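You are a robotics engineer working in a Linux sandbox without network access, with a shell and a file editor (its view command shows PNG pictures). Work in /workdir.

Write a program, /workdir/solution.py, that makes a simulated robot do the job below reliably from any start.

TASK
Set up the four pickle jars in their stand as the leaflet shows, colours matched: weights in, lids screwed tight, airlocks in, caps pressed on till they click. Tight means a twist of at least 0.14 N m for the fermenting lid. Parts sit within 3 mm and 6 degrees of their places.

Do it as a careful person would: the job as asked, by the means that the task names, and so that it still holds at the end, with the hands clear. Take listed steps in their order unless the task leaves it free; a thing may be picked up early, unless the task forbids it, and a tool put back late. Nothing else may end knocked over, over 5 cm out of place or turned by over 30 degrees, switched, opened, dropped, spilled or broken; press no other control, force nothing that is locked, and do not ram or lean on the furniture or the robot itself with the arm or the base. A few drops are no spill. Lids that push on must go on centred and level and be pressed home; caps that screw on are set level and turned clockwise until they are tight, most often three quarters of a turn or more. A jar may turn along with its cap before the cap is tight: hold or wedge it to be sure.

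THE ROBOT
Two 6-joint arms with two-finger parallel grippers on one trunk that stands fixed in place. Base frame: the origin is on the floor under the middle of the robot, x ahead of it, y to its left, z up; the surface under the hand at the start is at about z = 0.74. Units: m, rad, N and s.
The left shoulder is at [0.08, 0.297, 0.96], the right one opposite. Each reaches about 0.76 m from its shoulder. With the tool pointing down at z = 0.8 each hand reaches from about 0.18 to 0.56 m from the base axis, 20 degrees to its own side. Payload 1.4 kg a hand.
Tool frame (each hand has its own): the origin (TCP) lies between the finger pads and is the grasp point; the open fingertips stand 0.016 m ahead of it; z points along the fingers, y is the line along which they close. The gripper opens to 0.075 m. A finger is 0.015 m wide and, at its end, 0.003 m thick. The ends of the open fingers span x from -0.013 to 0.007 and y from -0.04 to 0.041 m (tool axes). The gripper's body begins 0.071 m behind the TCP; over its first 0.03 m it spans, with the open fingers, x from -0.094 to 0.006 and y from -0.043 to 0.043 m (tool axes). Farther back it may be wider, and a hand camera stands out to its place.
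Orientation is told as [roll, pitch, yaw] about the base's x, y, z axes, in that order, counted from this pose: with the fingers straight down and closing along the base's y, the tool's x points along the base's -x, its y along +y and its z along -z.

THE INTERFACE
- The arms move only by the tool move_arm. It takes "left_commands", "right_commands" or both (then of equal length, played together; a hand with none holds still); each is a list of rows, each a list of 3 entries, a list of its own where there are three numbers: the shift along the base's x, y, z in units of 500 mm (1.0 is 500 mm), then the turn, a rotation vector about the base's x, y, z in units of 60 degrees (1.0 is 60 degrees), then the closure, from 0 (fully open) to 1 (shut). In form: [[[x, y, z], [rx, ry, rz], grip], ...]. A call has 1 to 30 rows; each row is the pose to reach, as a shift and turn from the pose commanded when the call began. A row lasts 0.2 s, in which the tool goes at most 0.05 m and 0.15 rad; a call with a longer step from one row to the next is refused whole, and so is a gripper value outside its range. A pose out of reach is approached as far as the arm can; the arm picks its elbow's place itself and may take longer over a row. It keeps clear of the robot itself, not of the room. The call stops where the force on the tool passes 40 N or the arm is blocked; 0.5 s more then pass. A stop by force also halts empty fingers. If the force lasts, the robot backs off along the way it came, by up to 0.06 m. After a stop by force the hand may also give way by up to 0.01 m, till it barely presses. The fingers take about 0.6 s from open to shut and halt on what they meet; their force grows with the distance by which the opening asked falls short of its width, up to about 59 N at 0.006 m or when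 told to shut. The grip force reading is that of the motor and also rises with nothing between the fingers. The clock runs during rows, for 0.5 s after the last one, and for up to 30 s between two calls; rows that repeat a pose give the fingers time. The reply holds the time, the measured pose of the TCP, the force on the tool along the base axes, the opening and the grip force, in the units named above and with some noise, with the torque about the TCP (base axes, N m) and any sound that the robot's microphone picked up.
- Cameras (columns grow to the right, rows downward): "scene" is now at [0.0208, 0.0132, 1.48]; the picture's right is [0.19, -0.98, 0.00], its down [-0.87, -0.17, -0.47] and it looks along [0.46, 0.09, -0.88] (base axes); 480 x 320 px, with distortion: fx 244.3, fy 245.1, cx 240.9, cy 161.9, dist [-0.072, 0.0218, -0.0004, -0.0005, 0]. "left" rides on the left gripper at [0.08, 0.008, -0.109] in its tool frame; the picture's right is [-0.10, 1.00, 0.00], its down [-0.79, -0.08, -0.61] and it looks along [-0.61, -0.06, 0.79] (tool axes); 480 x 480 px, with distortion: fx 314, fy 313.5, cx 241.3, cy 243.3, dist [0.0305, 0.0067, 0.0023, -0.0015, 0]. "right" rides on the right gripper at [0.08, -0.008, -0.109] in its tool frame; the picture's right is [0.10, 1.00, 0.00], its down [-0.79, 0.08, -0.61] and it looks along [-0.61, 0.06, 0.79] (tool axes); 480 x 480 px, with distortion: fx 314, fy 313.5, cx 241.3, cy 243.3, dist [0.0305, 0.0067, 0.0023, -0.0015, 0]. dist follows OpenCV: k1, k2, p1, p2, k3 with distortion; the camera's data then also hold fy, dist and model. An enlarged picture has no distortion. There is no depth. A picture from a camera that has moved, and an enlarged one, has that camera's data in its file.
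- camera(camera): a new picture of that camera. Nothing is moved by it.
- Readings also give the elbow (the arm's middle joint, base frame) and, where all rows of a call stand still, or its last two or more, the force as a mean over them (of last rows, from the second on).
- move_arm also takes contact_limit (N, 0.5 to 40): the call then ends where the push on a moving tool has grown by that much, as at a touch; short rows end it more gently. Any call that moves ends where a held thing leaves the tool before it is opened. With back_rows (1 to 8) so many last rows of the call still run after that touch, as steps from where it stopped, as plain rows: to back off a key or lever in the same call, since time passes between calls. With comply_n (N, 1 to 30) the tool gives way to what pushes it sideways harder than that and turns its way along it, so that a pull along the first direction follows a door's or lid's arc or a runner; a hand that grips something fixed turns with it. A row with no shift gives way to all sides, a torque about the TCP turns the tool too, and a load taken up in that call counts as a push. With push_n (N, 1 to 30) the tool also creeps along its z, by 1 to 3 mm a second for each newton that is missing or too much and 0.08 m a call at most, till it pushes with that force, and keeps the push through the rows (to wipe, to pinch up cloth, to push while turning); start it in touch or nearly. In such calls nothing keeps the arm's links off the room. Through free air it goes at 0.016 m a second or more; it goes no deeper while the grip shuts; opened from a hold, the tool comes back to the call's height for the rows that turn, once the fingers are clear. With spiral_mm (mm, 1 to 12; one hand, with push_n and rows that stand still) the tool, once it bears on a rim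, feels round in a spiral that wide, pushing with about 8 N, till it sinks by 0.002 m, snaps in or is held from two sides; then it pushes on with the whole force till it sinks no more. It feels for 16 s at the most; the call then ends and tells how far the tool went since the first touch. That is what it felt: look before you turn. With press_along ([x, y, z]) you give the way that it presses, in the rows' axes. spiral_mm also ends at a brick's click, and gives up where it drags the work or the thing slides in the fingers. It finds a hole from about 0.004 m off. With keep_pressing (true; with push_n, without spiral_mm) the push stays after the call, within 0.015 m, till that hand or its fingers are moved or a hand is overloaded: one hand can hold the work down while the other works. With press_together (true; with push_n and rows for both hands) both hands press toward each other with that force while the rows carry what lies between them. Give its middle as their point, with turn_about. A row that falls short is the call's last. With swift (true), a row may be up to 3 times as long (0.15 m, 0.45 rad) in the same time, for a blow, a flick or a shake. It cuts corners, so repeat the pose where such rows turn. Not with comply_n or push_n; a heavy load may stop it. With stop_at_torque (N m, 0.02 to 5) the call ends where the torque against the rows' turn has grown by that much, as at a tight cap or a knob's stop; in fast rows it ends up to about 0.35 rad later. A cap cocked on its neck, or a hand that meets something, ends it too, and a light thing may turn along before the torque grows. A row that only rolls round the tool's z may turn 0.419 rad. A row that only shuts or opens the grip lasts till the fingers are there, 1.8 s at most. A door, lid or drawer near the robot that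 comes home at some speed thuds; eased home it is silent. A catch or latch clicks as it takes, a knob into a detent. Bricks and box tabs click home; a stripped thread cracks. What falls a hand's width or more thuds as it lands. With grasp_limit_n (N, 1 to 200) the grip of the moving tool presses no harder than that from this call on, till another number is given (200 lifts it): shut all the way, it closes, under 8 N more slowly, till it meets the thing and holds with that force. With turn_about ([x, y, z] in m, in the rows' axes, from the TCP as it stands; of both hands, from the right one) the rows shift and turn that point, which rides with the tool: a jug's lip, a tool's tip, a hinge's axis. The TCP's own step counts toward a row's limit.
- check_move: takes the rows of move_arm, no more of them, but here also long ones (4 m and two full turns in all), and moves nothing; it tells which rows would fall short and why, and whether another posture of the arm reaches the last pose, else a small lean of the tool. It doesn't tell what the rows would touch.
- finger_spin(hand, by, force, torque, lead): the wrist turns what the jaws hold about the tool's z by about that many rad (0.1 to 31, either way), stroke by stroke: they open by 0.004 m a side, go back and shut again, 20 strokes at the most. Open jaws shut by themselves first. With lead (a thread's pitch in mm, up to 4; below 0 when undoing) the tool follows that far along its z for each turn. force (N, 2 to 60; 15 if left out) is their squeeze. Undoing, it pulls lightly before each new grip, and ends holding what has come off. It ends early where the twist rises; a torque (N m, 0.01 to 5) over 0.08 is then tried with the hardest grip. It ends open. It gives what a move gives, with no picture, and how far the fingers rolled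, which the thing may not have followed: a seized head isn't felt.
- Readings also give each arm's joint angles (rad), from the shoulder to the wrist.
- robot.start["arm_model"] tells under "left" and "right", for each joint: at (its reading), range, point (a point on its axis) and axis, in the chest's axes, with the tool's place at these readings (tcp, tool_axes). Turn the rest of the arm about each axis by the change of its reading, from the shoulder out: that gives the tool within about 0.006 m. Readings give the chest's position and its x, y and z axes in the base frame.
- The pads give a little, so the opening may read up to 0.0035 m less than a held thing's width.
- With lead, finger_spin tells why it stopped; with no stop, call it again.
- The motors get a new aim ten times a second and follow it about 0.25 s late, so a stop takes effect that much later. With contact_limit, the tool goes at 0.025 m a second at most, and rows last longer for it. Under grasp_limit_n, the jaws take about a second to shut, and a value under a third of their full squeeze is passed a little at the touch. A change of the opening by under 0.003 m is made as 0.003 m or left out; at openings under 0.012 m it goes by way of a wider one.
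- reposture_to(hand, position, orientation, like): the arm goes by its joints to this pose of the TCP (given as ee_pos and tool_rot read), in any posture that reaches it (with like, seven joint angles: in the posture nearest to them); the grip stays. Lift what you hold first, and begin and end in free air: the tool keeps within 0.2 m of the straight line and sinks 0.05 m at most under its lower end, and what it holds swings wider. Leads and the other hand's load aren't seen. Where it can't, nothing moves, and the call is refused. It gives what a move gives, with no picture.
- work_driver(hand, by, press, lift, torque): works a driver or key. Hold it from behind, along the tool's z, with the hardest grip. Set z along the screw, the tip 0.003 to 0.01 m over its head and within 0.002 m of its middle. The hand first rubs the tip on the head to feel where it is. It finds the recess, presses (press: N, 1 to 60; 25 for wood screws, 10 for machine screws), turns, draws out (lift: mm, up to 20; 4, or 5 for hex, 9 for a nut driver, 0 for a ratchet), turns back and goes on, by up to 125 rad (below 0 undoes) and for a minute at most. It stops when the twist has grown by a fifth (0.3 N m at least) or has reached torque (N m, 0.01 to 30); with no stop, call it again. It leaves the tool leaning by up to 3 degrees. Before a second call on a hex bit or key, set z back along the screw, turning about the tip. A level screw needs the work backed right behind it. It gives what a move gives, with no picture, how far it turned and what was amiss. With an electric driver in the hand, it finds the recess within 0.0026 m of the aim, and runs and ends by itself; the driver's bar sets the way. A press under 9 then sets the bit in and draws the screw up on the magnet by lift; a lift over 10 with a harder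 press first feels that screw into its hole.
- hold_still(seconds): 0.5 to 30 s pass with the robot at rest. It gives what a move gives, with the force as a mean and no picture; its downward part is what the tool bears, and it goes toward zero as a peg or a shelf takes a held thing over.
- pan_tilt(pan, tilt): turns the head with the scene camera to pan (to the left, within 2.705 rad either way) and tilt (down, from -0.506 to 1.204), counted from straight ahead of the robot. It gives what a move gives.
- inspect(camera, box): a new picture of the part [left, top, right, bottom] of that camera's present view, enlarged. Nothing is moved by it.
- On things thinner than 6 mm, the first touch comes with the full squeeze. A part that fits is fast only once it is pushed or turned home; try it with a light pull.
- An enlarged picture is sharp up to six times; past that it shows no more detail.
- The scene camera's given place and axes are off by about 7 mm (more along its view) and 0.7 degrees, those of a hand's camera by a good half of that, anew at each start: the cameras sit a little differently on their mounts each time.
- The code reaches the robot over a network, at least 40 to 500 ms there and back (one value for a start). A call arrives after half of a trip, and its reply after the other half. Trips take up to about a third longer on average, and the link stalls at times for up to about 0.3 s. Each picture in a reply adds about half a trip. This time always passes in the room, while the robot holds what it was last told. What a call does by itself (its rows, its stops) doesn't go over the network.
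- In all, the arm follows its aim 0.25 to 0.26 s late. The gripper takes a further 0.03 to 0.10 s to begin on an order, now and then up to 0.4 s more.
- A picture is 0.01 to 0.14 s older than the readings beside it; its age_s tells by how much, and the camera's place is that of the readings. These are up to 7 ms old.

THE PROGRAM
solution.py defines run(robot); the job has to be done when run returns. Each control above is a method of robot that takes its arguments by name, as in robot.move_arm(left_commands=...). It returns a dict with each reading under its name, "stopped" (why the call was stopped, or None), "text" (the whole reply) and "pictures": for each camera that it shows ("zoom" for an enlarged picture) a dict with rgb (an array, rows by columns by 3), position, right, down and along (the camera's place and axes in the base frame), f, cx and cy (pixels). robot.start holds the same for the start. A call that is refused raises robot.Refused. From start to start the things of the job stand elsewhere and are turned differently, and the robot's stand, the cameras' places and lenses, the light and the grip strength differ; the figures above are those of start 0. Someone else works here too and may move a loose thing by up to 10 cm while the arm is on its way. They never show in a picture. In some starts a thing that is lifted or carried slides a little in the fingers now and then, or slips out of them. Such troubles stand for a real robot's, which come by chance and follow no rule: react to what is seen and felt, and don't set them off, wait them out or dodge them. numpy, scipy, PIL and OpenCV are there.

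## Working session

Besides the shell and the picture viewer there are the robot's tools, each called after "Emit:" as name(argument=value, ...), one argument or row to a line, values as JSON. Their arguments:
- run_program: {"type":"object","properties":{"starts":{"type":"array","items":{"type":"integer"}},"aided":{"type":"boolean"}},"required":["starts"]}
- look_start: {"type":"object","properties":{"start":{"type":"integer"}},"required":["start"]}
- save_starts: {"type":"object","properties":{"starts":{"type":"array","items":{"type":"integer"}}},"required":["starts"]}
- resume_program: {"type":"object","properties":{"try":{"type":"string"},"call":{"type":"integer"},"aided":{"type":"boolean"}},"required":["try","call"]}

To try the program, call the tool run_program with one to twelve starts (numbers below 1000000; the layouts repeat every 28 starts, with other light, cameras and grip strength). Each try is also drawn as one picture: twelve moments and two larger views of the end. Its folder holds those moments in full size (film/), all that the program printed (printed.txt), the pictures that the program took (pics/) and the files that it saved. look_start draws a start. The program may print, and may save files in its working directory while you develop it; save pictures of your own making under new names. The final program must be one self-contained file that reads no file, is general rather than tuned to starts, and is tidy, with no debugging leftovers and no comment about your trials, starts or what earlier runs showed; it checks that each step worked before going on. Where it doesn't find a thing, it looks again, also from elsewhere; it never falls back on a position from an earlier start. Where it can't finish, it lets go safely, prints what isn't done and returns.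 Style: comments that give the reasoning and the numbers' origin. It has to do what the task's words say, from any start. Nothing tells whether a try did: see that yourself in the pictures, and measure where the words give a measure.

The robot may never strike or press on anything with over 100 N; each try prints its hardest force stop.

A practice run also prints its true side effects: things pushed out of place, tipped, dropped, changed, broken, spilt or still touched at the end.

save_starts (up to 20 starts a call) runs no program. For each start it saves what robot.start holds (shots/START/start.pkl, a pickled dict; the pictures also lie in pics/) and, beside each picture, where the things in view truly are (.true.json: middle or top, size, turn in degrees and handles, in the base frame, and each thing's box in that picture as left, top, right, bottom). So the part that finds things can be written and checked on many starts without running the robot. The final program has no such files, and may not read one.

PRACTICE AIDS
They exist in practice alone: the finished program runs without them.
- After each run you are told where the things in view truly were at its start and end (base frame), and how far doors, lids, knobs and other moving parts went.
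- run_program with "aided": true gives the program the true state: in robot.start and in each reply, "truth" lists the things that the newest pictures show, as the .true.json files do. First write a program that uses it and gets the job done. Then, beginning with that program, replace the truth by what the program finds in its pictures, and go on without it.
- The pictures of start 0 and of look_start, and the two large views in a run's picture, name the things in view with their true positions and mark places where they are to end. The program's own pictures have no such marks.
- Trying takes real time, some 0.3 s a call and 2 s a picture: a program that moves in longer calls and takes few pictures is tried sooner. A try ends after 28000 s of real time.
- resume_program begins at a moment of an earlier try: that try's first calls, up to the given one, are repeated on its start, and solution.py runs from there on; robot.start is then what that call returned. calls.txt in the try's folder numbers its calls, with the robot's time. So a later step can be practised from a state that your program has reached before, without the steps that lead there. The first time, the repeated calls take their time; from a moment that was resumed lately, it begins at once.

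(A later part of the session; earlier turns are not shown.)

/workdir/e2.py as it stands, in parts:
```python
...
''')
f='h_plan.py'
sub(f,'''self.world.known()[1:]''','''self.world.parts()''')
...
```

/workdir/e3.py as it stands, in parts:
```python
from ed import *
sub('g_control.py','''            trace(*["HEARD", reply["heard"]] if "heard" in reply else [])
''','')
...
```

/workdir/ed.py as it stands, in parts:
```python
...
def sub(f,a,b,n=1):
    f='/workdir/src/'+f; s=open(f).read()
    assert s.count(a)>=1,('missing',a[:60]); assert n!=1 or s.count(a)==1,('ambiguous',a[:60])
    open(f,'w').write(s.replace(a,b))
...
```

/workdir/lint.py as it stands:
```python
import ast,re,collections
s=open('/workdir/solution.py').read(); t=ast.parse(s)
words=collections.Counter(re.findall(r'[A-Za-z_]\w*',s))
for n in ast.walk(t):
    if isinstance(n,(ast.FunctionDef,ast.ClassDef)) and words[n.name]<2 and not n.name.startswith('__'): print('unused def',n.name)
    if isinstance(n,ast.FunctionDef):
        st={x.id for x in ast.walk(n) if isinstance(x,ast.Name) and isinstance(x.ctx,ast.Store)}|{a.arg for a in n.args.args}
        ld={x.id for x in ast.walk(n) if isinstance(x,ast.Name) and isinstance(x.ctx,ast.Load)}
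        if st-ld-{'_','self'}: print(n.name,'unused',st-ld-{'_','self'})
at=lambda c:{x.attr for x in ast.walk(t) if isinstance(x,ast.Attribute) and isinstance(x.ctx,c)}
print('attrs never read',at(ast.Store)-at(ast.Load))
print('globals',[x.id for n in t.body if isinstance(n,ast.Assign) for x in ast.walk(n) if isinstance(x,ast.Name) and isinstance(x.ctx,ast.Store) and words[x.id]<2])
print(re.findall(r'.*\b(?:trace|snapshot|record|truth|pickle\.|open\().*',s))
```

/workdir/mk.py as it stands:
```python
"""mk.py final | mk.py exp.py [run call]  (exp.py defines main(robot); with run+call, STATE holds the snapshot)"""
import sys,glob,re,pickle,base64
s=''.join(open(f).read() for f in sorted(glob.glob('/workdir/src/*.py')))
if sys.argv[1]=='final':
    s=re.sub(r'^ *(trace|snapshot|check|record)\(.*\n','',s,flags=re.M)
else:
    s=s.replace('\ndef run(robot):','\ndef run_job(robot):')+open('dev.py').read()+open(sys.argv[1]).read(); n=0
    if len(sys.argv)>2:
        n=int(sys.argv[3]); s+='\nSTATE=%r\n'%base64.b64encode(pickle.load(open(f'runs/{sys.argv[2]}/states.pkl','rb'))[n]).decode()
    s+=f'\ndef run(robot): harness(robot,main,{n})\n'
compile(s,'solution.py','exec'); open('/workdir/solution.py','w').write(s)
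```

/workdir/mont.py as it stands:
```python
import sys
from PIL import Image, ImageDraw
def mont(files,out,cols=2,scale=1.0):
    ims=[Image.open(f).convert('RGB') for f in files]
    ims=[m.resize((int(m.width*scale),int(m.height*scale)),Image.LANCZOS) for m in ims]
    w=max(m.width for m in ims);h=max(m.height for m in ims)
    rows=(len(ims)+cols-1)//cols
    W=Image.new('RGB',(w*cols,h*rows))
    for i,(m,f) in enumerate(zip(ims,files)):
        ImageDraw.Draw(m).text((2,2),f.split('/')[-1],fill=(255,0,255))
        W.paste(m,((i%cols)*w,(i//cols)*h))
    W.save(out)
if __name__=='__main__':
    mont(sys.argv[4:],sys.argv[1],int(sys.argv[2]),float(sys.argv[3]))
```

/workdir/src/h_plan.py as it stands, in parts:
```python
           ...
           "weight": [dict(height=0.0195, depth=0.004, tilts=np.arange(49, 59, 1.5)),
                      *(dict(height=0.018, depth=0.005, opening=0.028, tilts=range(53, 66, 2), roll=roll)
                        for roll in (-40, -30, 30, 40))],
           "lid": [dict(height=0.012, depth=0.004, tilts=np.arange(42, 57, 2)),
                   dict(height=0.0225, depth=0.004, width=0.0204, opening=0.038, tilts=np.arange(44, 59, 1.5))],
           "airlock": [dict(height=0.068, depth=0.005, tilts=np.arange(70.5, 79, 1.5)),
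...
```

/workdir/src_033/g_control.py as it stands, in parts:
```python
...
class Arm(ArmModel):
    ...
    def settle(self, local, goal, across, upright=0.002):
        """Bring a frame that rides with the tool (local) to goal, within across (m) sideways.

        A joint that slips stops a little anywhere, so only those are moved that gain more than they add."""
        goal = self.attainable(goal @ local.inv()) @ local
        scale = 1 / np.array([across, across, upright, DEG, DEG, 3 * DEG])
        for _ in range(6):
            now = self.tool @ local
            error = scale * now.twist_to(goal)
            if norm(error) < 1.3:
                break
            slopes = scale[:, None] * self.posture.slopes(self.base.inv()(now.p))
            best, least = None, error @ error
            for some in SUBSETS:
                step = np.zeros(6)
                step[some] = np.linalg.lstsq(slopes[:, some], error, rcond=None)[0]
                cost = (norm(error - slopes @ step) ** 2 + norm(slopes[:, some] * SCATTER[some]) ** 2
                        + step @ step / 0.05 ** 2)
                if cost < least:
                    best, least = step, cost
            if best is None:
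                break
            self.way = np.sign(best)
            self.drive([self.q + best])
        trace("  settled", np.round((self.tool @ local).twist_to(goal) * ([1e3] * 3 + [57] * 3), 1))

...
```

Emit:
run_program(
  starts=[36,64,39,67,300],
)

```text
start 36: the program ran to its end; ended at 128 s after 66 calls; force stops 0; side effects: none; picture: runs/034_start36/film.png
truly, at the start (base frame, m): pickle stand middle [0.519, 0.04, 0.753], turned -90.0 degrees; fermenting cabbage jar middle [0.362, 0.023, 0.787], turned -178.0 degrees; pickling weight middle [0.331, 0.498, 0.751], turned -177.0 degrees; fermenting radish jar middle [0.424, 0.355, 0.787], turned 6.0 degrees; pickling weight middle [0.761, 0.345, 0.751], turned 134.0 degrees; airlock middle [0.643, 0.21, 0.777], turned -100.0 degrees; fermenting carrot jar middle [0.628, 0.003, 0.787], turned -122.0 degrees; pickling weight middle [0.433, 0.469, 0.751], turned 173.0 degrees; airlock middle [0.392, 0.265, 0.777], turned 87.0 degrees; fermenting beetroot jar middle [0.341, 0.369, 0.787], turned -9.0 degrees; pickling weight middle [0.306, 0.287, 0.751], turned -57.0 degrees; airlock middle [0.556, 0.363, 0.777], turned -89.0 degrees; fermenting lid middle [0.653, 0.113, 0.753], turned 29.0 degrees; airlock cap middle [0.407, -0.34, 0.746], turned 63.0 degrees; fermenting lid middle [0.321, -0.112, 0.753], turned -116.0 degrees; airlock cap middle [0.566, -0.332, 0.746], turned 178.0 degrees
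truly, at the end (base frame, m): pickle stand middle [0.519, 0.04, 0.753], turned -90.0 degrees; fermenting cabbage jar middle [0.362, 0.023, 0.787], turned -178.0 degrees; pickling weight middle [0.331, 0.498, 0.751], turned -177.0 degrees; airlock middle [0.616, 0.504, 0.777], turned 95.0 degrees; fermenting radish jar middle [0.424, 0.355, 0.787], turned 6.0 degrees; pickling weight middle [0.396, -0.201, 0.752], turned 83.0 degrees; airlock middle [0.643, 0.21, 0.777], turned -100.0 degrees; fermenting carrot jar middle [0.628, 0.003, 0.787], turned -122.0 degrees; pickling weight middle [0.433, 0.469, 0.751], turned 173.0 degrees; airlock middle [0.392, 0.265, 0.777], turned 87.0 degrees; fermenting beetroot jar middle [0.341, 0.369, 0.787], turned -9.0 degrees; pickling weight middle [0.306, 0.287, 0.751], turned -57.0 degrees; airlock middle [0.556, 0.363, 0.777], turned -89.0 degrees; fermenting lid middle [0.653, 0.113, 0.753], turned 29.0 degrees; airlock cap middle [0.407, -0.34, 0.746], turned 63.0 degrees; fermenting lid middle [0.321, -0.112, 0.753], turned -116.0 degrees
weight (left 53, 30, 55.0, array([ 0.395, -0.195,  0.74 ]))

start 64: the program ran to its end; ended at 126 s after 67 calls; force stops 0; side effects: none; picture: runs/034_start64/film.png
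truly, at the start (base frame, m): pickle stand middle [0.519, 0.04, 0.753], turned -90.0 degrees; fermenting cabbage jar middle [0.362, 0.023, 0.787], turned -178.0 degrees; pickling weight middle [0.331, 0.498, 0.751], turned -177.0 degrees; fermenting radish jar middle [0.424, 0.355, 0.787], turned 6.0 degrees; pickling weight middle [0.762, 0.344, 0.751], turned 134.0 degrees; airlock middle [0.643, 0.21, 0.777], turned -100.0 degrees; fermenting carrot jar middle [0.628, 0.003, 0.787], turned -122.0 degrees; pickling weight middle [0.433, 0.469, 0.751], turned 173.0 degrees; airlock middle [0.392, 0.264, 0.777], turned 87.0 degrees; fermenting beetroot jar middle [0.341, 0.369, 0.787], turned -9.0 degrees; pickling weight middle [0.306, 0.287, 0.751], turned -57.0 degrees; airlock middle [0.556, 0.363, 0.777], turned -89.0 degrees; fermenting lid middle [0.653, 0.113, 0.753], turned 29.0 degrees; airlock cap middle [0.406, -0.34, 0.746], turned 63.0 degrees; fermenting lid middle [0.321, -0.112, 0.753], turned -116.0 degrees; airlock cap middle [0.566, -0.333, 0.746], turned 178.0 degrees
truly, at the end (base frame, m): pickle stand middle [0.519, 0.04, 0.753], turned -90.0 degrees; fermenting cabbage jar middle [0.362, 0.023, 0.787], turned -178.0 degrees; pickling weight middle [0.331, 0.498, 0.751], turned -177.0 degrees; airlock middle [0.616, 0.504, 0.777], turned 95.0 degrees; fermenting radish jar middle [0.424, 0.355, 0.787], turned 6.0 degrees; pickling weight middle [0.329, 0.107, 0.752], turned 109.0 degrees; airlock middle [0.643, 0.21, 0.777], turned -100.0 degrees; fermenting carrot jar middle [0.628, 0.003, 0.787], turned -122.0 degrees; pickling weight middle [0.433, 0.469, 0.751], turned 173.0 degrees; airlock middle [0.392, 0.264, 0.777], turned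 87.0 degrees; fermenting beetroot jar middle [0.341, 0.369, 0.787], turned -9.0 degrees; pickling weight middle [0.306, 0.287, 0.751], turned -57.0 degrees; airlock middle [0.556, 0.363, 0.777], turned -89.0 degrees; fermenting lid middle [0.653, 0.113, 0.753], turned 29.0 degrees; airlock cap middle [0.406, -0.34, 0.746], turned 63.0 degrees; fermenting lid middle [0.321, -0.112, 0.753], turned -116.0 degrees
weight (left 53, 30, 55.0, array([0.335, 0.105, 0.74 ]))

start 39: the program ran to its end; ended at 121 s after 68 calls; force stops 0; side effects: none; picture: runs/034_start39/film.png
truly, at the start (base frame, m): pickle stand middle [0.516, -0.031, 0.753], turned -88.0 degrees; fermenting cabbage jar middle [0.635, -0.068, 0.787], turned 38.0 degrees; pickling weight middle [0.356, -0.031, 0.751], turned -141.0 degrees; airlock middle [0.706, 0.454, 0.777], turned -86.0 degrees; fermenting radish jar middle [0.342, 0.45, 0.787], turned 56.0 degrees; pickling weight middle [0.512, 0.398, 0.751], turned 105.0 degrees; fermenting carrot jar middle [0.336, -0.24, 0.787], turned -118.0 degrees; pickling weight middle [0.334, 0.301, 0.751], turned 57.0 degrees; airlock middle [0.426, 0.396, 0.777], turned -120.0 degrees; fermenting beetroot jar middle [0.63, 0.152, 0.787], turned -142.0 degrees; pickling weight middle [0.76, 0.354, 0.751], turned 57.0 degrees; airlock middle [0.403, 0.039, 0.777], turned -16.0 degrees; fermenting lid middle [0.366, 0.118, 0.753], turned -146.0 degrees; airlock cap middle [0.485, -0.341, 0.746], turned 145.0 degrees; fermenting lid middle [0.582, -0.425, 0.753], turned -126.0 degrees; airlock cap middle [0.476, -0.459, 0.746], turned -37.0 degrees
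truly, at the end (base frame, m): pickle stand middle [0.516, -0.031, 0.753], turned -88.0 degrees; fermenting cabbage jar middle [0.635, -0.068, 0.787], turned 38.0 degrees; pickling weight middle [0.356, -0.031, 0.751], turned -141.0 degrees; airlock middle [0.706, 0.454, 0.777], turned -86.0 degrees; pickling weight middle [0.512, 0.398, 0.751], turned 105.0 degrees; airlock middle [0.582, 0.483, 0.777], turned 5.0 degrees; fermenting carrot jar middle [0.336, -0.24, 0.787], turned -118.0 degrees; pickling weight middle [0.334, 0.301, 0.751], turned 57.0 degrees; airlock middle [0.426, 0.396, 0.777], turned -120.0 degrees; fermenting beetroot jar middle [0.63, 0.152, 0.787], turned -142.0 degrees; pickling weight middle [0.381, 0.221, 0.752], turned 57.0 degrees; airlock middle [0.403, 0.039, 0.777], turned -16.0 degrees; fermenting lid middle [0.366, 0.118, 0.753], turned -146.0 degrees; airlock cap middle [0.485, -0.341, 0.746], turned 145.0 degrees; fermenting lid middle [0.582, -0.425, 0.753], turned -126.0 degrees; airlock cap middle [0.476, -0.459, 0.746], turned -37.0 degrees
weight (left 53, 30, 54.2, array([0.38, 0.21, 0.74]))

start 67: the program ran to its end; ended at 151 s after 69 calls; force stops 0; side effects: none; picture: runs/034_start67/film.png
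truly, at the start (base frame, m): pickle stand middle [0.516, -0.031, 0.753], turned -88.0 degrees; fermenting cabbage jar middle [0.635, -0.068, 0.787], turned 38.0 degrees; pickling weight middle [0.356, -0.031, 0.751], turned -141.0 degrees; airlock middle [0.706, 0.454, 0.777], turned -86.0 degrees; fermenting radish jar middle [0.342, 0.45, 0.787], turned 56.0 degrees; pickling weight middle [0.512, 0.398, 0.751], turned 105.0 degrees; fermenting carrot jar middle [0.336, -0.24, 0.787], turned -118.0 degrees; pickling weight middle [0.334, 0.301, 0.751], turned 57.0 degrees; airlock middle [0.426, 0.396, 0.777], turned -120.0 degrees; fermenting beetroot jar middle [0.63, 0.152, 0.787], turned -142.0 degrees; pickling weight middle [0.76, 0.354, 0.751], turned 57.0 degrees; airlock middle [0.403, 0.039, 0.777], turned -16.0 degrees; fermenting lid middle [0.366, 0.118, 0.753], turned -146.0 degrees; airlock cap middle [0.485, -0.341, 0.746], turned 145.0 degrees; fermenting lid middle [0.582, -0.425, 0.753], turned -126.0 degrees; airlock cap middle [0.476, -0.459, 0.746], turned -37.0 degrees
truly, at the end (base frame, m): pickle stand middle [0.516, -0.031, 0.753], turned -88.0 degrees; fermenting cabbage jar middle [0.635, -0.068, 0.787], turned 38.0 degrees; pickling weight middle [0.356, -0.031, 0.751], turned -141.0 degrees; airlock middle [0.706, 0.454, 0.777], turned -86.0 degrees; fermenting radish jar middle [0.342, 0.45, 0.787], turned 56.0 degrees; pickling weight middle [0.512, 0.398, 0.751], turned 105.0 degrees; airlock middle [0.583, 0.483, 0.777], turned 5.0 degrees; fermenting carrot jar middle [0.336, -0.24, 0.787], turned -118.0 degrees; pickling weight middle [0.334, 0.301, 0.751], turned 57.0 degrees; airlock middle [0.426, 0.396, 0.777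], turned -120.0 degrees; fermenting beetroot jar middle [0.63, 0.152, 0.787], turned -142.0 degrees; pickling weight middle [0.324, 0.048, 0.752], turned -8.0 degrees; airlock middle [0.403, 0.039, 0.777], turned -16.0 degrees; fermenting lid middle [0.366, 0.118, 0.753], turned -146.0 degrees; airlock cap middle [0.485, -0.341, 0.746], turned 145.0 degrees; fermenting lid middle [0.582, -0.425, 0.753], turned -126.0 degrees
weight (left 53, 30, 54.4, array([0.32 , 0.045, 0.74 ]))

start 300: the program ran to its end; ended at 232 s after 113 calls; force stops 0; side effects: none; picture: runs/034_start300/film.png
truly, at the start (base frame, m): pickle stand middle [0.569, -0.01, 0.753], turned -90.0 degrees; fermenting cabbage jar middle [0.693, -0.243, 0.787], turned 137.0 degrees; pickling weight middle [0.442, 0.043, 0.751], turned 143.0 degrees; airlock middle [0.42, 0.39, 0.777], turned -148.0 degrees; fermenting radish jar middle [0.494, 0.433, 0.787], turned -26.0 degrees; pickling weight middle [0.411, 0.478, 0.751], turned 127.0 degrees; airlock middle [0.567, 0.302, 0.777], turned 171.0 degrees; fermenting carrot jar middle [0.584, -0.393, 0.787], turned 159.0 degrees; pickling weight middle [0.677, 0.483, 0.751], turned -168.0 degrees; airlock middle [0.719, 0.207, 0.777], turned 3.0 degrees; fermenting beetroot jar middle [0.441, 0.309, 0.787], turned -73.0 degrees; pickling weight middle [0.383, 0.168, 0.751], turned 76.0 degrees; airlock middle [0.538, 0.234, 0.777], turned -95.0 degrees; fermenting lid middle [0.688, -0.05, 0.753], turned -40.0 degrees; airlock cap middle [0.46, -0.191, 0.746], turned 70.0 degrees; fermenting lid middle [0.502, -0.288, 0.753], turned -169.0 degrees
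truly, at the end (base frame, m): pickle stand middle [0.569, -0.01, 0.753], turned -90.0 degrees; fermenting cabbage jar middle [0.693, -0.243, 0.787], turned 137.0 degrees; pickling weight middle [0.442, 0.043, 0.751], turned 143.0 degrees; airlock middle [0.42, 0.39, 0.777], turned -148.0 degrees; fermenting radish jar middle [0.494, 0.433, 0.787], turned -26.0 degrees; airlock middle [0.567, 0.302, 0.777], turned 171.0 degrees; fermenting carrot jar middle [0.584, -0.393, 0.787], turned 159.0 degrees; pickling weight middle [0.677, 0.483, 0.751], turned -168.0 degrees; airlock middle [0.719, 0.207, 0.777], turned 3.0 degrees; fermenting beetroot jar middle [0.441, 0.309, 0.787], turned -73.0 degrees; pickling weight middle [0.383, 0.168, 0.751], turned 76.0 degrees; airlock middle [0.538, 0.234, 0.777], turned -95.0 degrees; fermenting lid middle [0.387, -0.205, 0.753], turned -45.0 degrees; airlock cap middle [0.46, -0.191, 0.746], turned 70.0 degrees; fermenting lid middle [0.502, -0.288, 0.753], turned -169.0 degrees; airlock cap middle [0.425, -0.422, 0.746], turned 144.0 degrees
green lid (right 50, 0, 10.6, array([ 0.38, -0.21,  0.74]))
the grip on the green lid is 0 mm wide
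green lid (right 44, 0, 9.3, array([ 0.38, -0.21,  0.74]))
yellow lid (left 46, 0, 8.9, array([0.365, 0.345, 0.74 ]))
```

```bash
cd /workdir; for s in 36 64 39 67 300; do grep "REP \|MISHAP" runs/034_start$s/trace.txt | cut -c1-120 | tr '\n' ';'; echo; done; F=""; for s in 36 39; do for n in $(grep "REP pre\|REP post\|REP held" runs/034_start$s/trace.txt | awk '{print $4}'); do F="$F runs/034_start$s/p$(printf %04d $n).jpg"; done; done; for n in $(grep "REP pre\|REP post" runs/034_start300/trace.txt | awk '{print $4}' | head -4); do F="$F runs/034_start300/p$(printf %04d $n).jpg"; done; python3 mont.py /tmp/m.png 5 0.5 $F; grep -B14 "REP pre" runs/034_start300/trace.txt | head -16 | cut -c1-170
```

```text
49 REP pre 50 [ 6.6 -2.9 11.6];51 REP post 52 0.0129;54 REP held 55 [-0.77  0.08 -0.63] [ 8.1  0.9 11.2];66 REP seated weight None 0.2;
49 REP pre 50 [ 6.7 -4.  10.7];51 REP post 52 0.0135;55 REP held 56 [-0.73  0.18 -0.65] [ 8.1  0.  10.5];67 REP seated weight None 0.2;
51 REP pre 52 [ 5.9 -4.1 10.6];53 REP post 54 0.0137;57 REP held 58 [-0.77  0.   -0.64] [ 7.9  0.  10.8];68 REP seated weight None 0.1;
51 REP pre 52 [ 7.5 -2.7 11.2];53 REP post 54 0.0143;57 REP held 58 [-0.76  0.   -0.65] [ 6.5  0.  11.1];69 REP seated weight None 0.0;
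49 REP pre 50 [ 6.9 -0.5 12.9];51 REP post 52 0.0;52 MISHAP the grip on the green lid is 0 mm wide;70 REP pre 71 [ 2.7 -0.2 12.2];72 REP post 73 0.0192;75 REP held 76 [-0.7  -0.   -0.72] [ 4.6 -0.1  9.6];86 REP seated green lid None 0.0;96 REP pre 97 [ 1.7  0.9 12.9];98 REP post 99 0.0196;101 REP held 102 [-0.71 -0.   -0.7 ] [ 2.9 -0.1 11.9];113 REP seated yellow lid None 0.1;
40     scene green jar 37 0.2 0.19 [-12.2   5.3  17.6   0.1   0.5   0. ]
41   drive right 2 short [  2. -15.  22.  -2.   2.   3.] xyz [-2.1  0.3  1.6] F [1.7 0.5 0. ] [0.   0.02 0.  ] w 0.0379 
42   drive right 3 short [  2. -32.  57. -24.   2.   3.] xyz [-2.3  0.1  2.3] F [5.  1.8 1.1] [-0.01  0.03  0.03] w 0.0379 
43     right green lid 68 0.84 0.65 [ 5.2  1.4 -1.9 -0.9  1.3 -0. ]
43     right stand 36 0.13 0.45 [ 2.2  0.5  0.6 -0.1  0.   0.2]
43     right yellow lid 86 1.0 0.57 [ 2.4  3.3 -1.5 -0.1  1.1  0. ]
43     right airlock 48 0.36 0.43 [-1.3 -4.8 -1.  -0.2 -0.2 -0. ]
44   drive right 1 short [ 1.  4. -8. 15. -1. -1.] xyz [-2.1  0.4 -1.4] F [-0.6 -0.3 -0.2] [ 0.05 -0.07  0.  ] w 0.0379 
45   drive right 1 short [ -1. -13.  30. -12.   0.   1.] xyz [-1.6 -1.  -1.5] F [ 4.9  1.9 -1.5] [ 0.01  0.04 -0.02] w 0.0379 
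46   drive right 1 short [ 2. -5.  7.  6.  1. -0.] xyz [-2.2  0.4 -0.6] F [ 0.9  1.4 -0.4] [-0.03  0.01 -0.06] w 0.0379 
47   drive right 1 short [  1. -12.  45. -27.  -1.  -0.] xyz [-2.5 -0.2 -5.8] F [ 2.8  1.9 -1.6] [ 0.   -0.03 -0.05] w 0.0379 
48   drive right 1 short [ -0. -47.  68. -50.  -4.   1.] xyz [ 4.   2.1 11.2] F [ 4.1  1.1 -1.8] [-0.04  0.03 -0.03] w 0.0379 
49   drive right 1 short [  0. -19.  49. -25.   3.   0.] xyz [-1.5 -1.  -3.6] F [ 2.7  0.7 -1.2] [-0.03  0.06  0.05] w 0.0379 
49   settled [-2.  -1.1 -3.6  0.  -0.7 -1.4]
49 REP pre 50 [ 6.9 -0.5 12.9]
--
```

View /tmp/m.png

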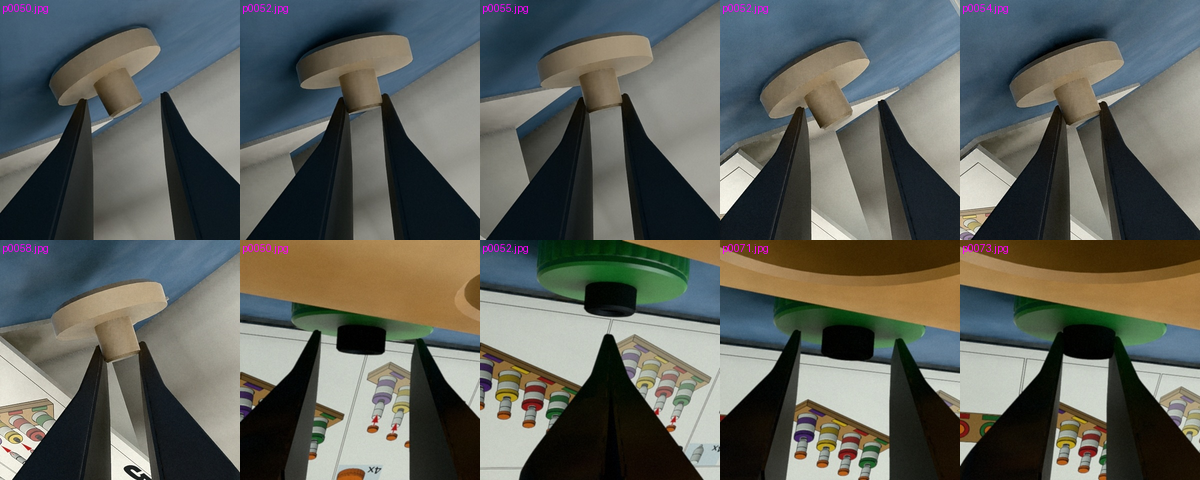

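```bash
cd /workdir && python3 - <<'EOF'
from ed import *
H='h_plan.py'
sub(H,"dict(height=0.018, depth=0.005, opening=0.028,","dict(height=0.017, depth=0.005, opening=0.028,")
sub(H,"dict(height=0.0225, depth=0.004, width=0.0204,","dict(height=0.0215, depth=0.005, width=0.0204,")
sub('g_control.py',"        for _ in range(6):\n            now = self.tool @ local","        for _ in range(9):\n            now = self.tool @ local")
EOF
cat src/c_vision.py | sed -n '1,170p'; P=runs/033_start310/pics; ls $P | grep png | sort -n | tail -12 | tr '\n' ' '
```

```text
# ------------------------------------------------------------------------------------------------
# Fitting those shapes to the edges in a picture.
# ------------------------------------------------------------------------------------------------

# Brightness, red - green and yellow - blue. Brightness counts less, since shadows change it.
OPPONENT = np.array([[0.3, 0.3, 0.3], [0.7, -0.7, 0.0], [0.4, 0.4, -0.8]], np.float32)


class Picture:
    """An enlarged (hence undistorted) picture. pose: the camera, with x right, y down, z ahead."""

    def __init__(self, data):
        self.rgb = np.ascontiguousarray(data["rgb"][..., :3])
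        self.f, self.centre = data["f"], np.array([data["cx"], data["cy"]])
        axes = np.c_[data["right"], data["down"], data["along"]]
        self.told = self.pose = Pose(data["position"], Rotation.from_matrix(axes).as_matrix())
        self.size = np.array(self.rgb.shape[1::-1])
        self.hidden = np.zeros(self.rgb.shape[:2], np.uint8)  # where the robot is in the way
        self.blurred, self.backdrop = {}, None

    def project(self, points):
        local = (np.asarray(points) - self.pose.p) @ self.pose.R
        return self.centre + self.f * local[..., :2] / np.maximum(local[..., 2:], 1e-3)

    def rays(self, pixels):
        flat = (np.asarray(pixels, float) - self.centre) / self.f
        return unit(np.concatenate([flat, np.ones_like(flat[..., :1])], -1) @ self.pose.R.T)

    def on_plane(self, pixels, z):
        rays = self.rays(pixels)
        return self.pose.p + rays * ((z - self.pose.p[2]) / np.minimum(rays[..., 2:], -1e-3))

    def floor(self):
        """For each pixel, the point of the table's plane that lies behind it."""
        return self.on_plane(np.stack(np.meshgrid(*map(np.arange, self.size)), -1), TABLE_Z)

    def shows(self, pixels, margin=3):
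        inside = ((pixels > margin) & (pixels < self.size - 1 - margin)).all(-1)
        at = np.clip(pixels, 0, self.size - 1).astype(int)
        return inside & (self.hidden[at[..., 1], at[..., 0]] == 0)

    def hide(self, points):
        """Mark the convex hull of these points as hidden."""
        points = points[(points - self.pose.p) @ self.pose.z > 0.015]
        if len(points) > 2:
            hull = cv2.convexHull(np.clip(self.project(points), -9000, 9000).astype(np.int32))
            cv2.fillConvexPoly(self.hidden, hull, 1)

    def sample(self, pixels, blur):
        if blur not in self.blurred:
            self.blurred[blur] = cv2.GaussianBlur(self.rgb.astype(np.float32) @ OPPONENT.T, (0, 0), blur)
        return cv2.remap(self.blurred[blur], pixels.astype(np.float32), None, cv2.INTER_LINEAR,
                         borderMode=cv2.BORDER_REPLICATE)


class Edges:
    """The edges of one thing that a picture should show, each with its expected change of colour."""

    def __init__(self, picture, kind, colour, pose, others, count=70):
        self.picture = picture
        eye = picture.pose.p
        distance = norm(pose.p - eye)
        spacing = 0.005 if kind == "stand" else 2 * np.pi * RADIUS[kind] / count
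        spacing = max(spacing, 2.0 * distance / picture.f)
        points, tangents = outline(kind, colour, pose.inv()(eye), spacing)
        world = pose(points)
        pixels = picture.project(world)
        along = picture.project(world + 1e-3 * tangents @ pose.R.T) - pixels
        normals = unit(along)[:, ::-1] * [1, -1]
        # Rays just either side of each point tell whether it is an edge, and of which colours.
        scene = [(kind, colour, pose)] + others
        step = normals * 1e-4 * picture.f / distance
        sides = np.vstack([pixels + step, pixels - step])
        behind = np.tile(picture.backdrop(picture.on_plane(pixels, TABLE_Z)), (2, 1))
        depth, seen = cast(eye, picture.rays(sides), scene, behind)
        n = len(points)
        change = (seen[:n] - seen[n:]) @ OPPONENT.T
        size = np.linalg.norm(change, axis=1)
        free = np.maximum(depth[:n], depth[n:]) > np.linalg.norm(world - eye, axis=1) - 0.0015
        edge = free & (size > 12) & ((world - eye) @ picture.pose.z > 0.03)
        keep = edge & picture.shows(pixels)
        self.in_view = keep.sum() / max(edge.sum(), 1)
        self.points, self.normals, self.pixels = points[keep], normals[keep], pixels[keep]
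        self.change, self.size = unit(change[keep]), size[keep]

    def __len__(self):
        return len(self.points)

    def strength(self, difference):
        """How well differences of colour (edges by places by 3) agree with the expected ones."""
        part = np.einsum("ijk,ik->ij", difference, self.change)
        cosine = part / (np.linalg.norm(difference, axis=2) + 1e-6)
        return np.maximum(part, 0) * np.clip((cosine - 0.3) / 0.5, 0, 1)

    def search(self, radius):
        """The shift (pixels, within radius) at which the picture suits these edges best; its score."""
        stride = int(np.clip(round(radius / 10), 1, 3))
        steps = np.arange(-int(radius / stride), int(radius / stride) + 1) * stride
        shifts = np.stack(np.meshgrid(steps, steps), -1).reshape(-1, 2)
        shifts = shifts[np.hypot(*shifts.T) <= radius]
        at = self.pixels[:, None] + shifts
        across = self.normals[:, None] * (0.8 + stride)
        blur = 0.4 + 0.5 * stride
        strength = self.strength(self.picture.sample(at + across, blur) - self.picture.sample(at - across, blur))
        weight = np.sqrt(self.size)
        score = weight @ np.minimum(strength / (0.4 * self.size[:, None]), 1) / weight.sum()
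        best = np.argmax(score)
        return shifts[best].astype(float), float(score[best])

    def measure(self, pose, span):
        """For each edge: its offset along its normal (pixels), a weight, and the change of that
        offset with a twist of the thing."""
        picture = self.picture
        world = pose(self.points)
        pixels = picture.project(world)
        offsets = np.arange(-span - 1.5, span + 1.6, 0.5)
        at = pixels[:, None] + offsets[:, None] * self.normals[:, None]
        profile = picture.sample(at, 0.8)
        strength = self.strength(profile[:, 4:] - profile[:, :-4])
        offsets = offsets[2:-2]
        middle = strength[:, 1:-1]
        peaks = np.where((middle >= strength[:, :-2]) & (middle > strength[:, 2:]), middle, 0)
        best = np.argmax(peaks * np.exp(-0.5 * (offsets[1:-1] / span) ** 2), 1)
        row = np.arange(len(self))
        a, b, c = (strength[row, best + i] for i in range(3))
        offset = offsets[best + 1] + 0.25 * (a - c) / np.minimum(a - 2 * b + c, -1e-6)
        peak = peaks[row, best]
        weight = np.clip((peak - 0.04 * self.size - 1.5) / 15, 0, 1) * picture.shows(pixels)
        local = (world - picture.pose.p) @ picture.pose.R
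        slope = np.c_[self.normals, -(self.normals * local[:, :2]).sum(1) / local[:, 2]]
        slope = slope * (picture.f / local[:, 2:]) @ picture.pose.R.T
        return np.where(weight > 0, offset, 0), weight, np.c_[slope, np.cross(world - pose.p, slope)]


class Fit:
    """A thing's pose as a picture shows it. prior: the covariance of a twist from the guess; radius: of the
    search (pixels). score tells from 0 to 1 how well its edges show, and count how many points it has on them."""

    def __init__(self, picture, kind, colour, guess, others, prior, radius):
        self.pose, self.score, self.count = guess, 0.0, 0
        self.information, self.pull = np.zeros((6, 6)), np.zeros(6)
        edges = Edges(picture, kind, colour, guess, others)
        self.in_view = edges.in_view
        if len(edges) < 12:
            return
        firmness = np.linalg.inv(prior + 1e-12 * np.eye(6))
        shift, self.score = edges.search(radius)
        slopes = edges.measure(guess, 1)[2]
        self.step(guess, firmness, edges.normals @ shift, np.full(len(edges), 0.2), slopes)
        coarse = max(3.0, 0.002 * picture.f / norm(guess.p - picture.pose.p))
        for i, span in enumerate((1.5 * coarse, coarse, coarse, 2.5, 2.0, 2.0)):  # ever nearer edges count
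            if i in (0, 3):
                edges = Edges(picture, kind, colour, self.pose, others)
                if len(edges) < 12:
                    return
            offset, weight, slopes = edges.measure(self.pose, span)
            robust = weight / (1 + (offset / (0.4 * span)) ** 2)
            self.step(guess, firmness, offset, robust, slopes)
        self.count, self.in_view = len(edges), edges.in_view
        self.score = edges.search(1.5)[1]

    def step(self, guess, firmness, offset, weight, slopes):
        """One round of least squares. information and pull keep what the picture alone says."""
        self.information = slopes.T @ (slopes * weight[:, None])
        pull = slopes.T @ (offset * weight)
        twist = np.linalg.solve(self.information + firmness, pull - firmness @ guess.twist_to(self.pose))
        self.pose = self.pose.nudged(twist)
        self.pull = pull - self.information @ twist
4406_zoom.png 4407_zoom.png 4412_zoom.png 4413_zoom.png 4419_zoom.png 4420_zoom.png 4423_zoom.png 4424_zoom.png 4425_zoom.png 4426_zoom.png 4427_zoom.png 4428_zoom.png 
```

```bash
cd /workdir && P=runs/033_start310/pics; python3 - <<'EOF'
import cv2,numpy as np,glob
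P='/workdir/runs/033_start310/pics/'; tiles=[]
for n in list(range(1262,1280))+[4419,4420,4427]:
    for f in glob.glob(P+f'{n}_zoom.png'):
        im=cv2.imread(f); h=cv2.cvtColor(im,cv2.COLOR_BGR2HSV)
        m=((h[...,0]>7)&(h[...,0]<17)&(h[...,1]>170)&(h[...,2]>90)).astype(np.uint8); c,l,st,ce=cv2.connectedComponentsWithStats(cv2.morphologyEx(m,cv2.MORPH_OPEN,np.ones((5,5))))
        for i in np.argsort(-st[1:,4])[:2]+1:
            if st[i,4]>400:
                r=int(max(st[i,2:4])*0.8); t=cv2.resize(cv2.getRectSubPix(im,(2*r,2*r),tuple(ce[i])),(160,160),interpolation=cv2.INTER_CUBIC); cv2.putText(t,str(n),(2,12),0,.45,(255,0,255)); tiles.append(t)
tiles=tiles[:21]; tiles+=[tiles[0]*0]*(-len(tiles)%7)
cv2.imwrite('/tmp/m.png',np.vstack([np.hstack(tiles[i:i+7]) for i in range(0,len(tiles),7)]))
EOF
```

```text
(no output)
```

View /tmp/m.png

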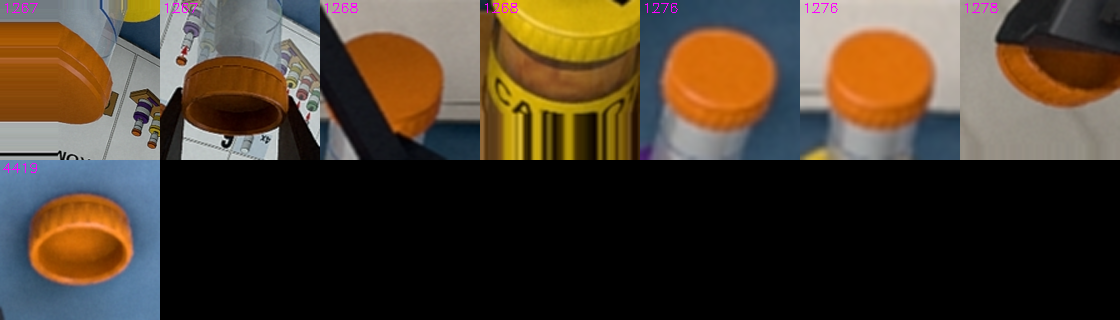

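```bash
cd /workdir && ls && wc -l src/*.py
```

```text
am.py
am2.py
am3.py
ba.py
dev.py
devlib.py
dv.py
e1.py
e2.py
e3.py
e4.py
ed.py
ev.py
exp.py
fk.py
flip.py
fr.py
hb.py
kin.py
lagfit.py
lint.py
mg.py
mk.py
mk.sh
mont.py
ov.py
pan.py
pathchk.py
pics
rect.py
runs
shots
sn.py
solution.py
src
src_020
src_021
src_026
src_028
src_030
src_033
start0
t1.py
t10.py
t11.py
t12.py
t13.py
t2.py
t3.py
t4.py
t5.py
t6.py
t7.py
t8.py
t9.py
tb.py
tb2.py
tmp
tr.sh
ts.py
view.py
wb.py
why.py
x1.py
x2.py
x3.py
x4.py
xd.py
xf.py
xg.py
xl.py
xp.py
xs.py
zv.py
    85 src/a_base.py
   165 src/b_shapes.py
   170 src/c_vision.py
   116 src/d_model.py
   300 src/e_world.py
   445 src/f_survey.py
   186 src/g_control.py
   339 src/h_plan.py
   586 src/i_job.py
  2392 total
```

```bash
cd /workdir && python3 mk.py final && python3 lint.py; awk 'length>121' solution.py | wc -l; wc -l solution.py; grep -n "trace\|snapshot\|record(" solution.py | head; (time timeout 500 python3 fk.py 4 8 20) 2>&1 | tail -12
```

```text
attrs never read set()
globals []
['        radius = min(70, 2 * np.sqrt(np.trace((2 * expected + thing.freedom())[:3, :3]) / 2) * picture.f / distance)', '        """Large corrections are not linear, so a first pass only brings an arm\'s model near the truth.']
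0
2364 solution.py
1058:        radius = min(70, 2 * np.sqrt(np.trace((2 * expected + thing.freedom())[:3, :3]) / 2) * picture.f / distance)
4 jL20 jR20 jR50 jL50 wL15 wL20 wL25 wL30 lL25 sL10 lR50 sL10 aL20 aL20 cR40 sL25 | 264 2252 12s
8 jL20 jL20 jL40 jR50 wL15 wL20 wL25 wL55 lL25 sL20 lL40 sL10 aL20 aL25 cR40 sL30 | 266 2212 12s
20 lR47 !! the grip on the green lid is 60 mm wide [array([ 0.693, -0.243]), array([0.494, 0.433]), array([ 0.584, -0.393]), array([0.441, 0.309])] | 7 86 5s

real	0m13.024s
user	0m24.563s
sys	0m0.084s
```

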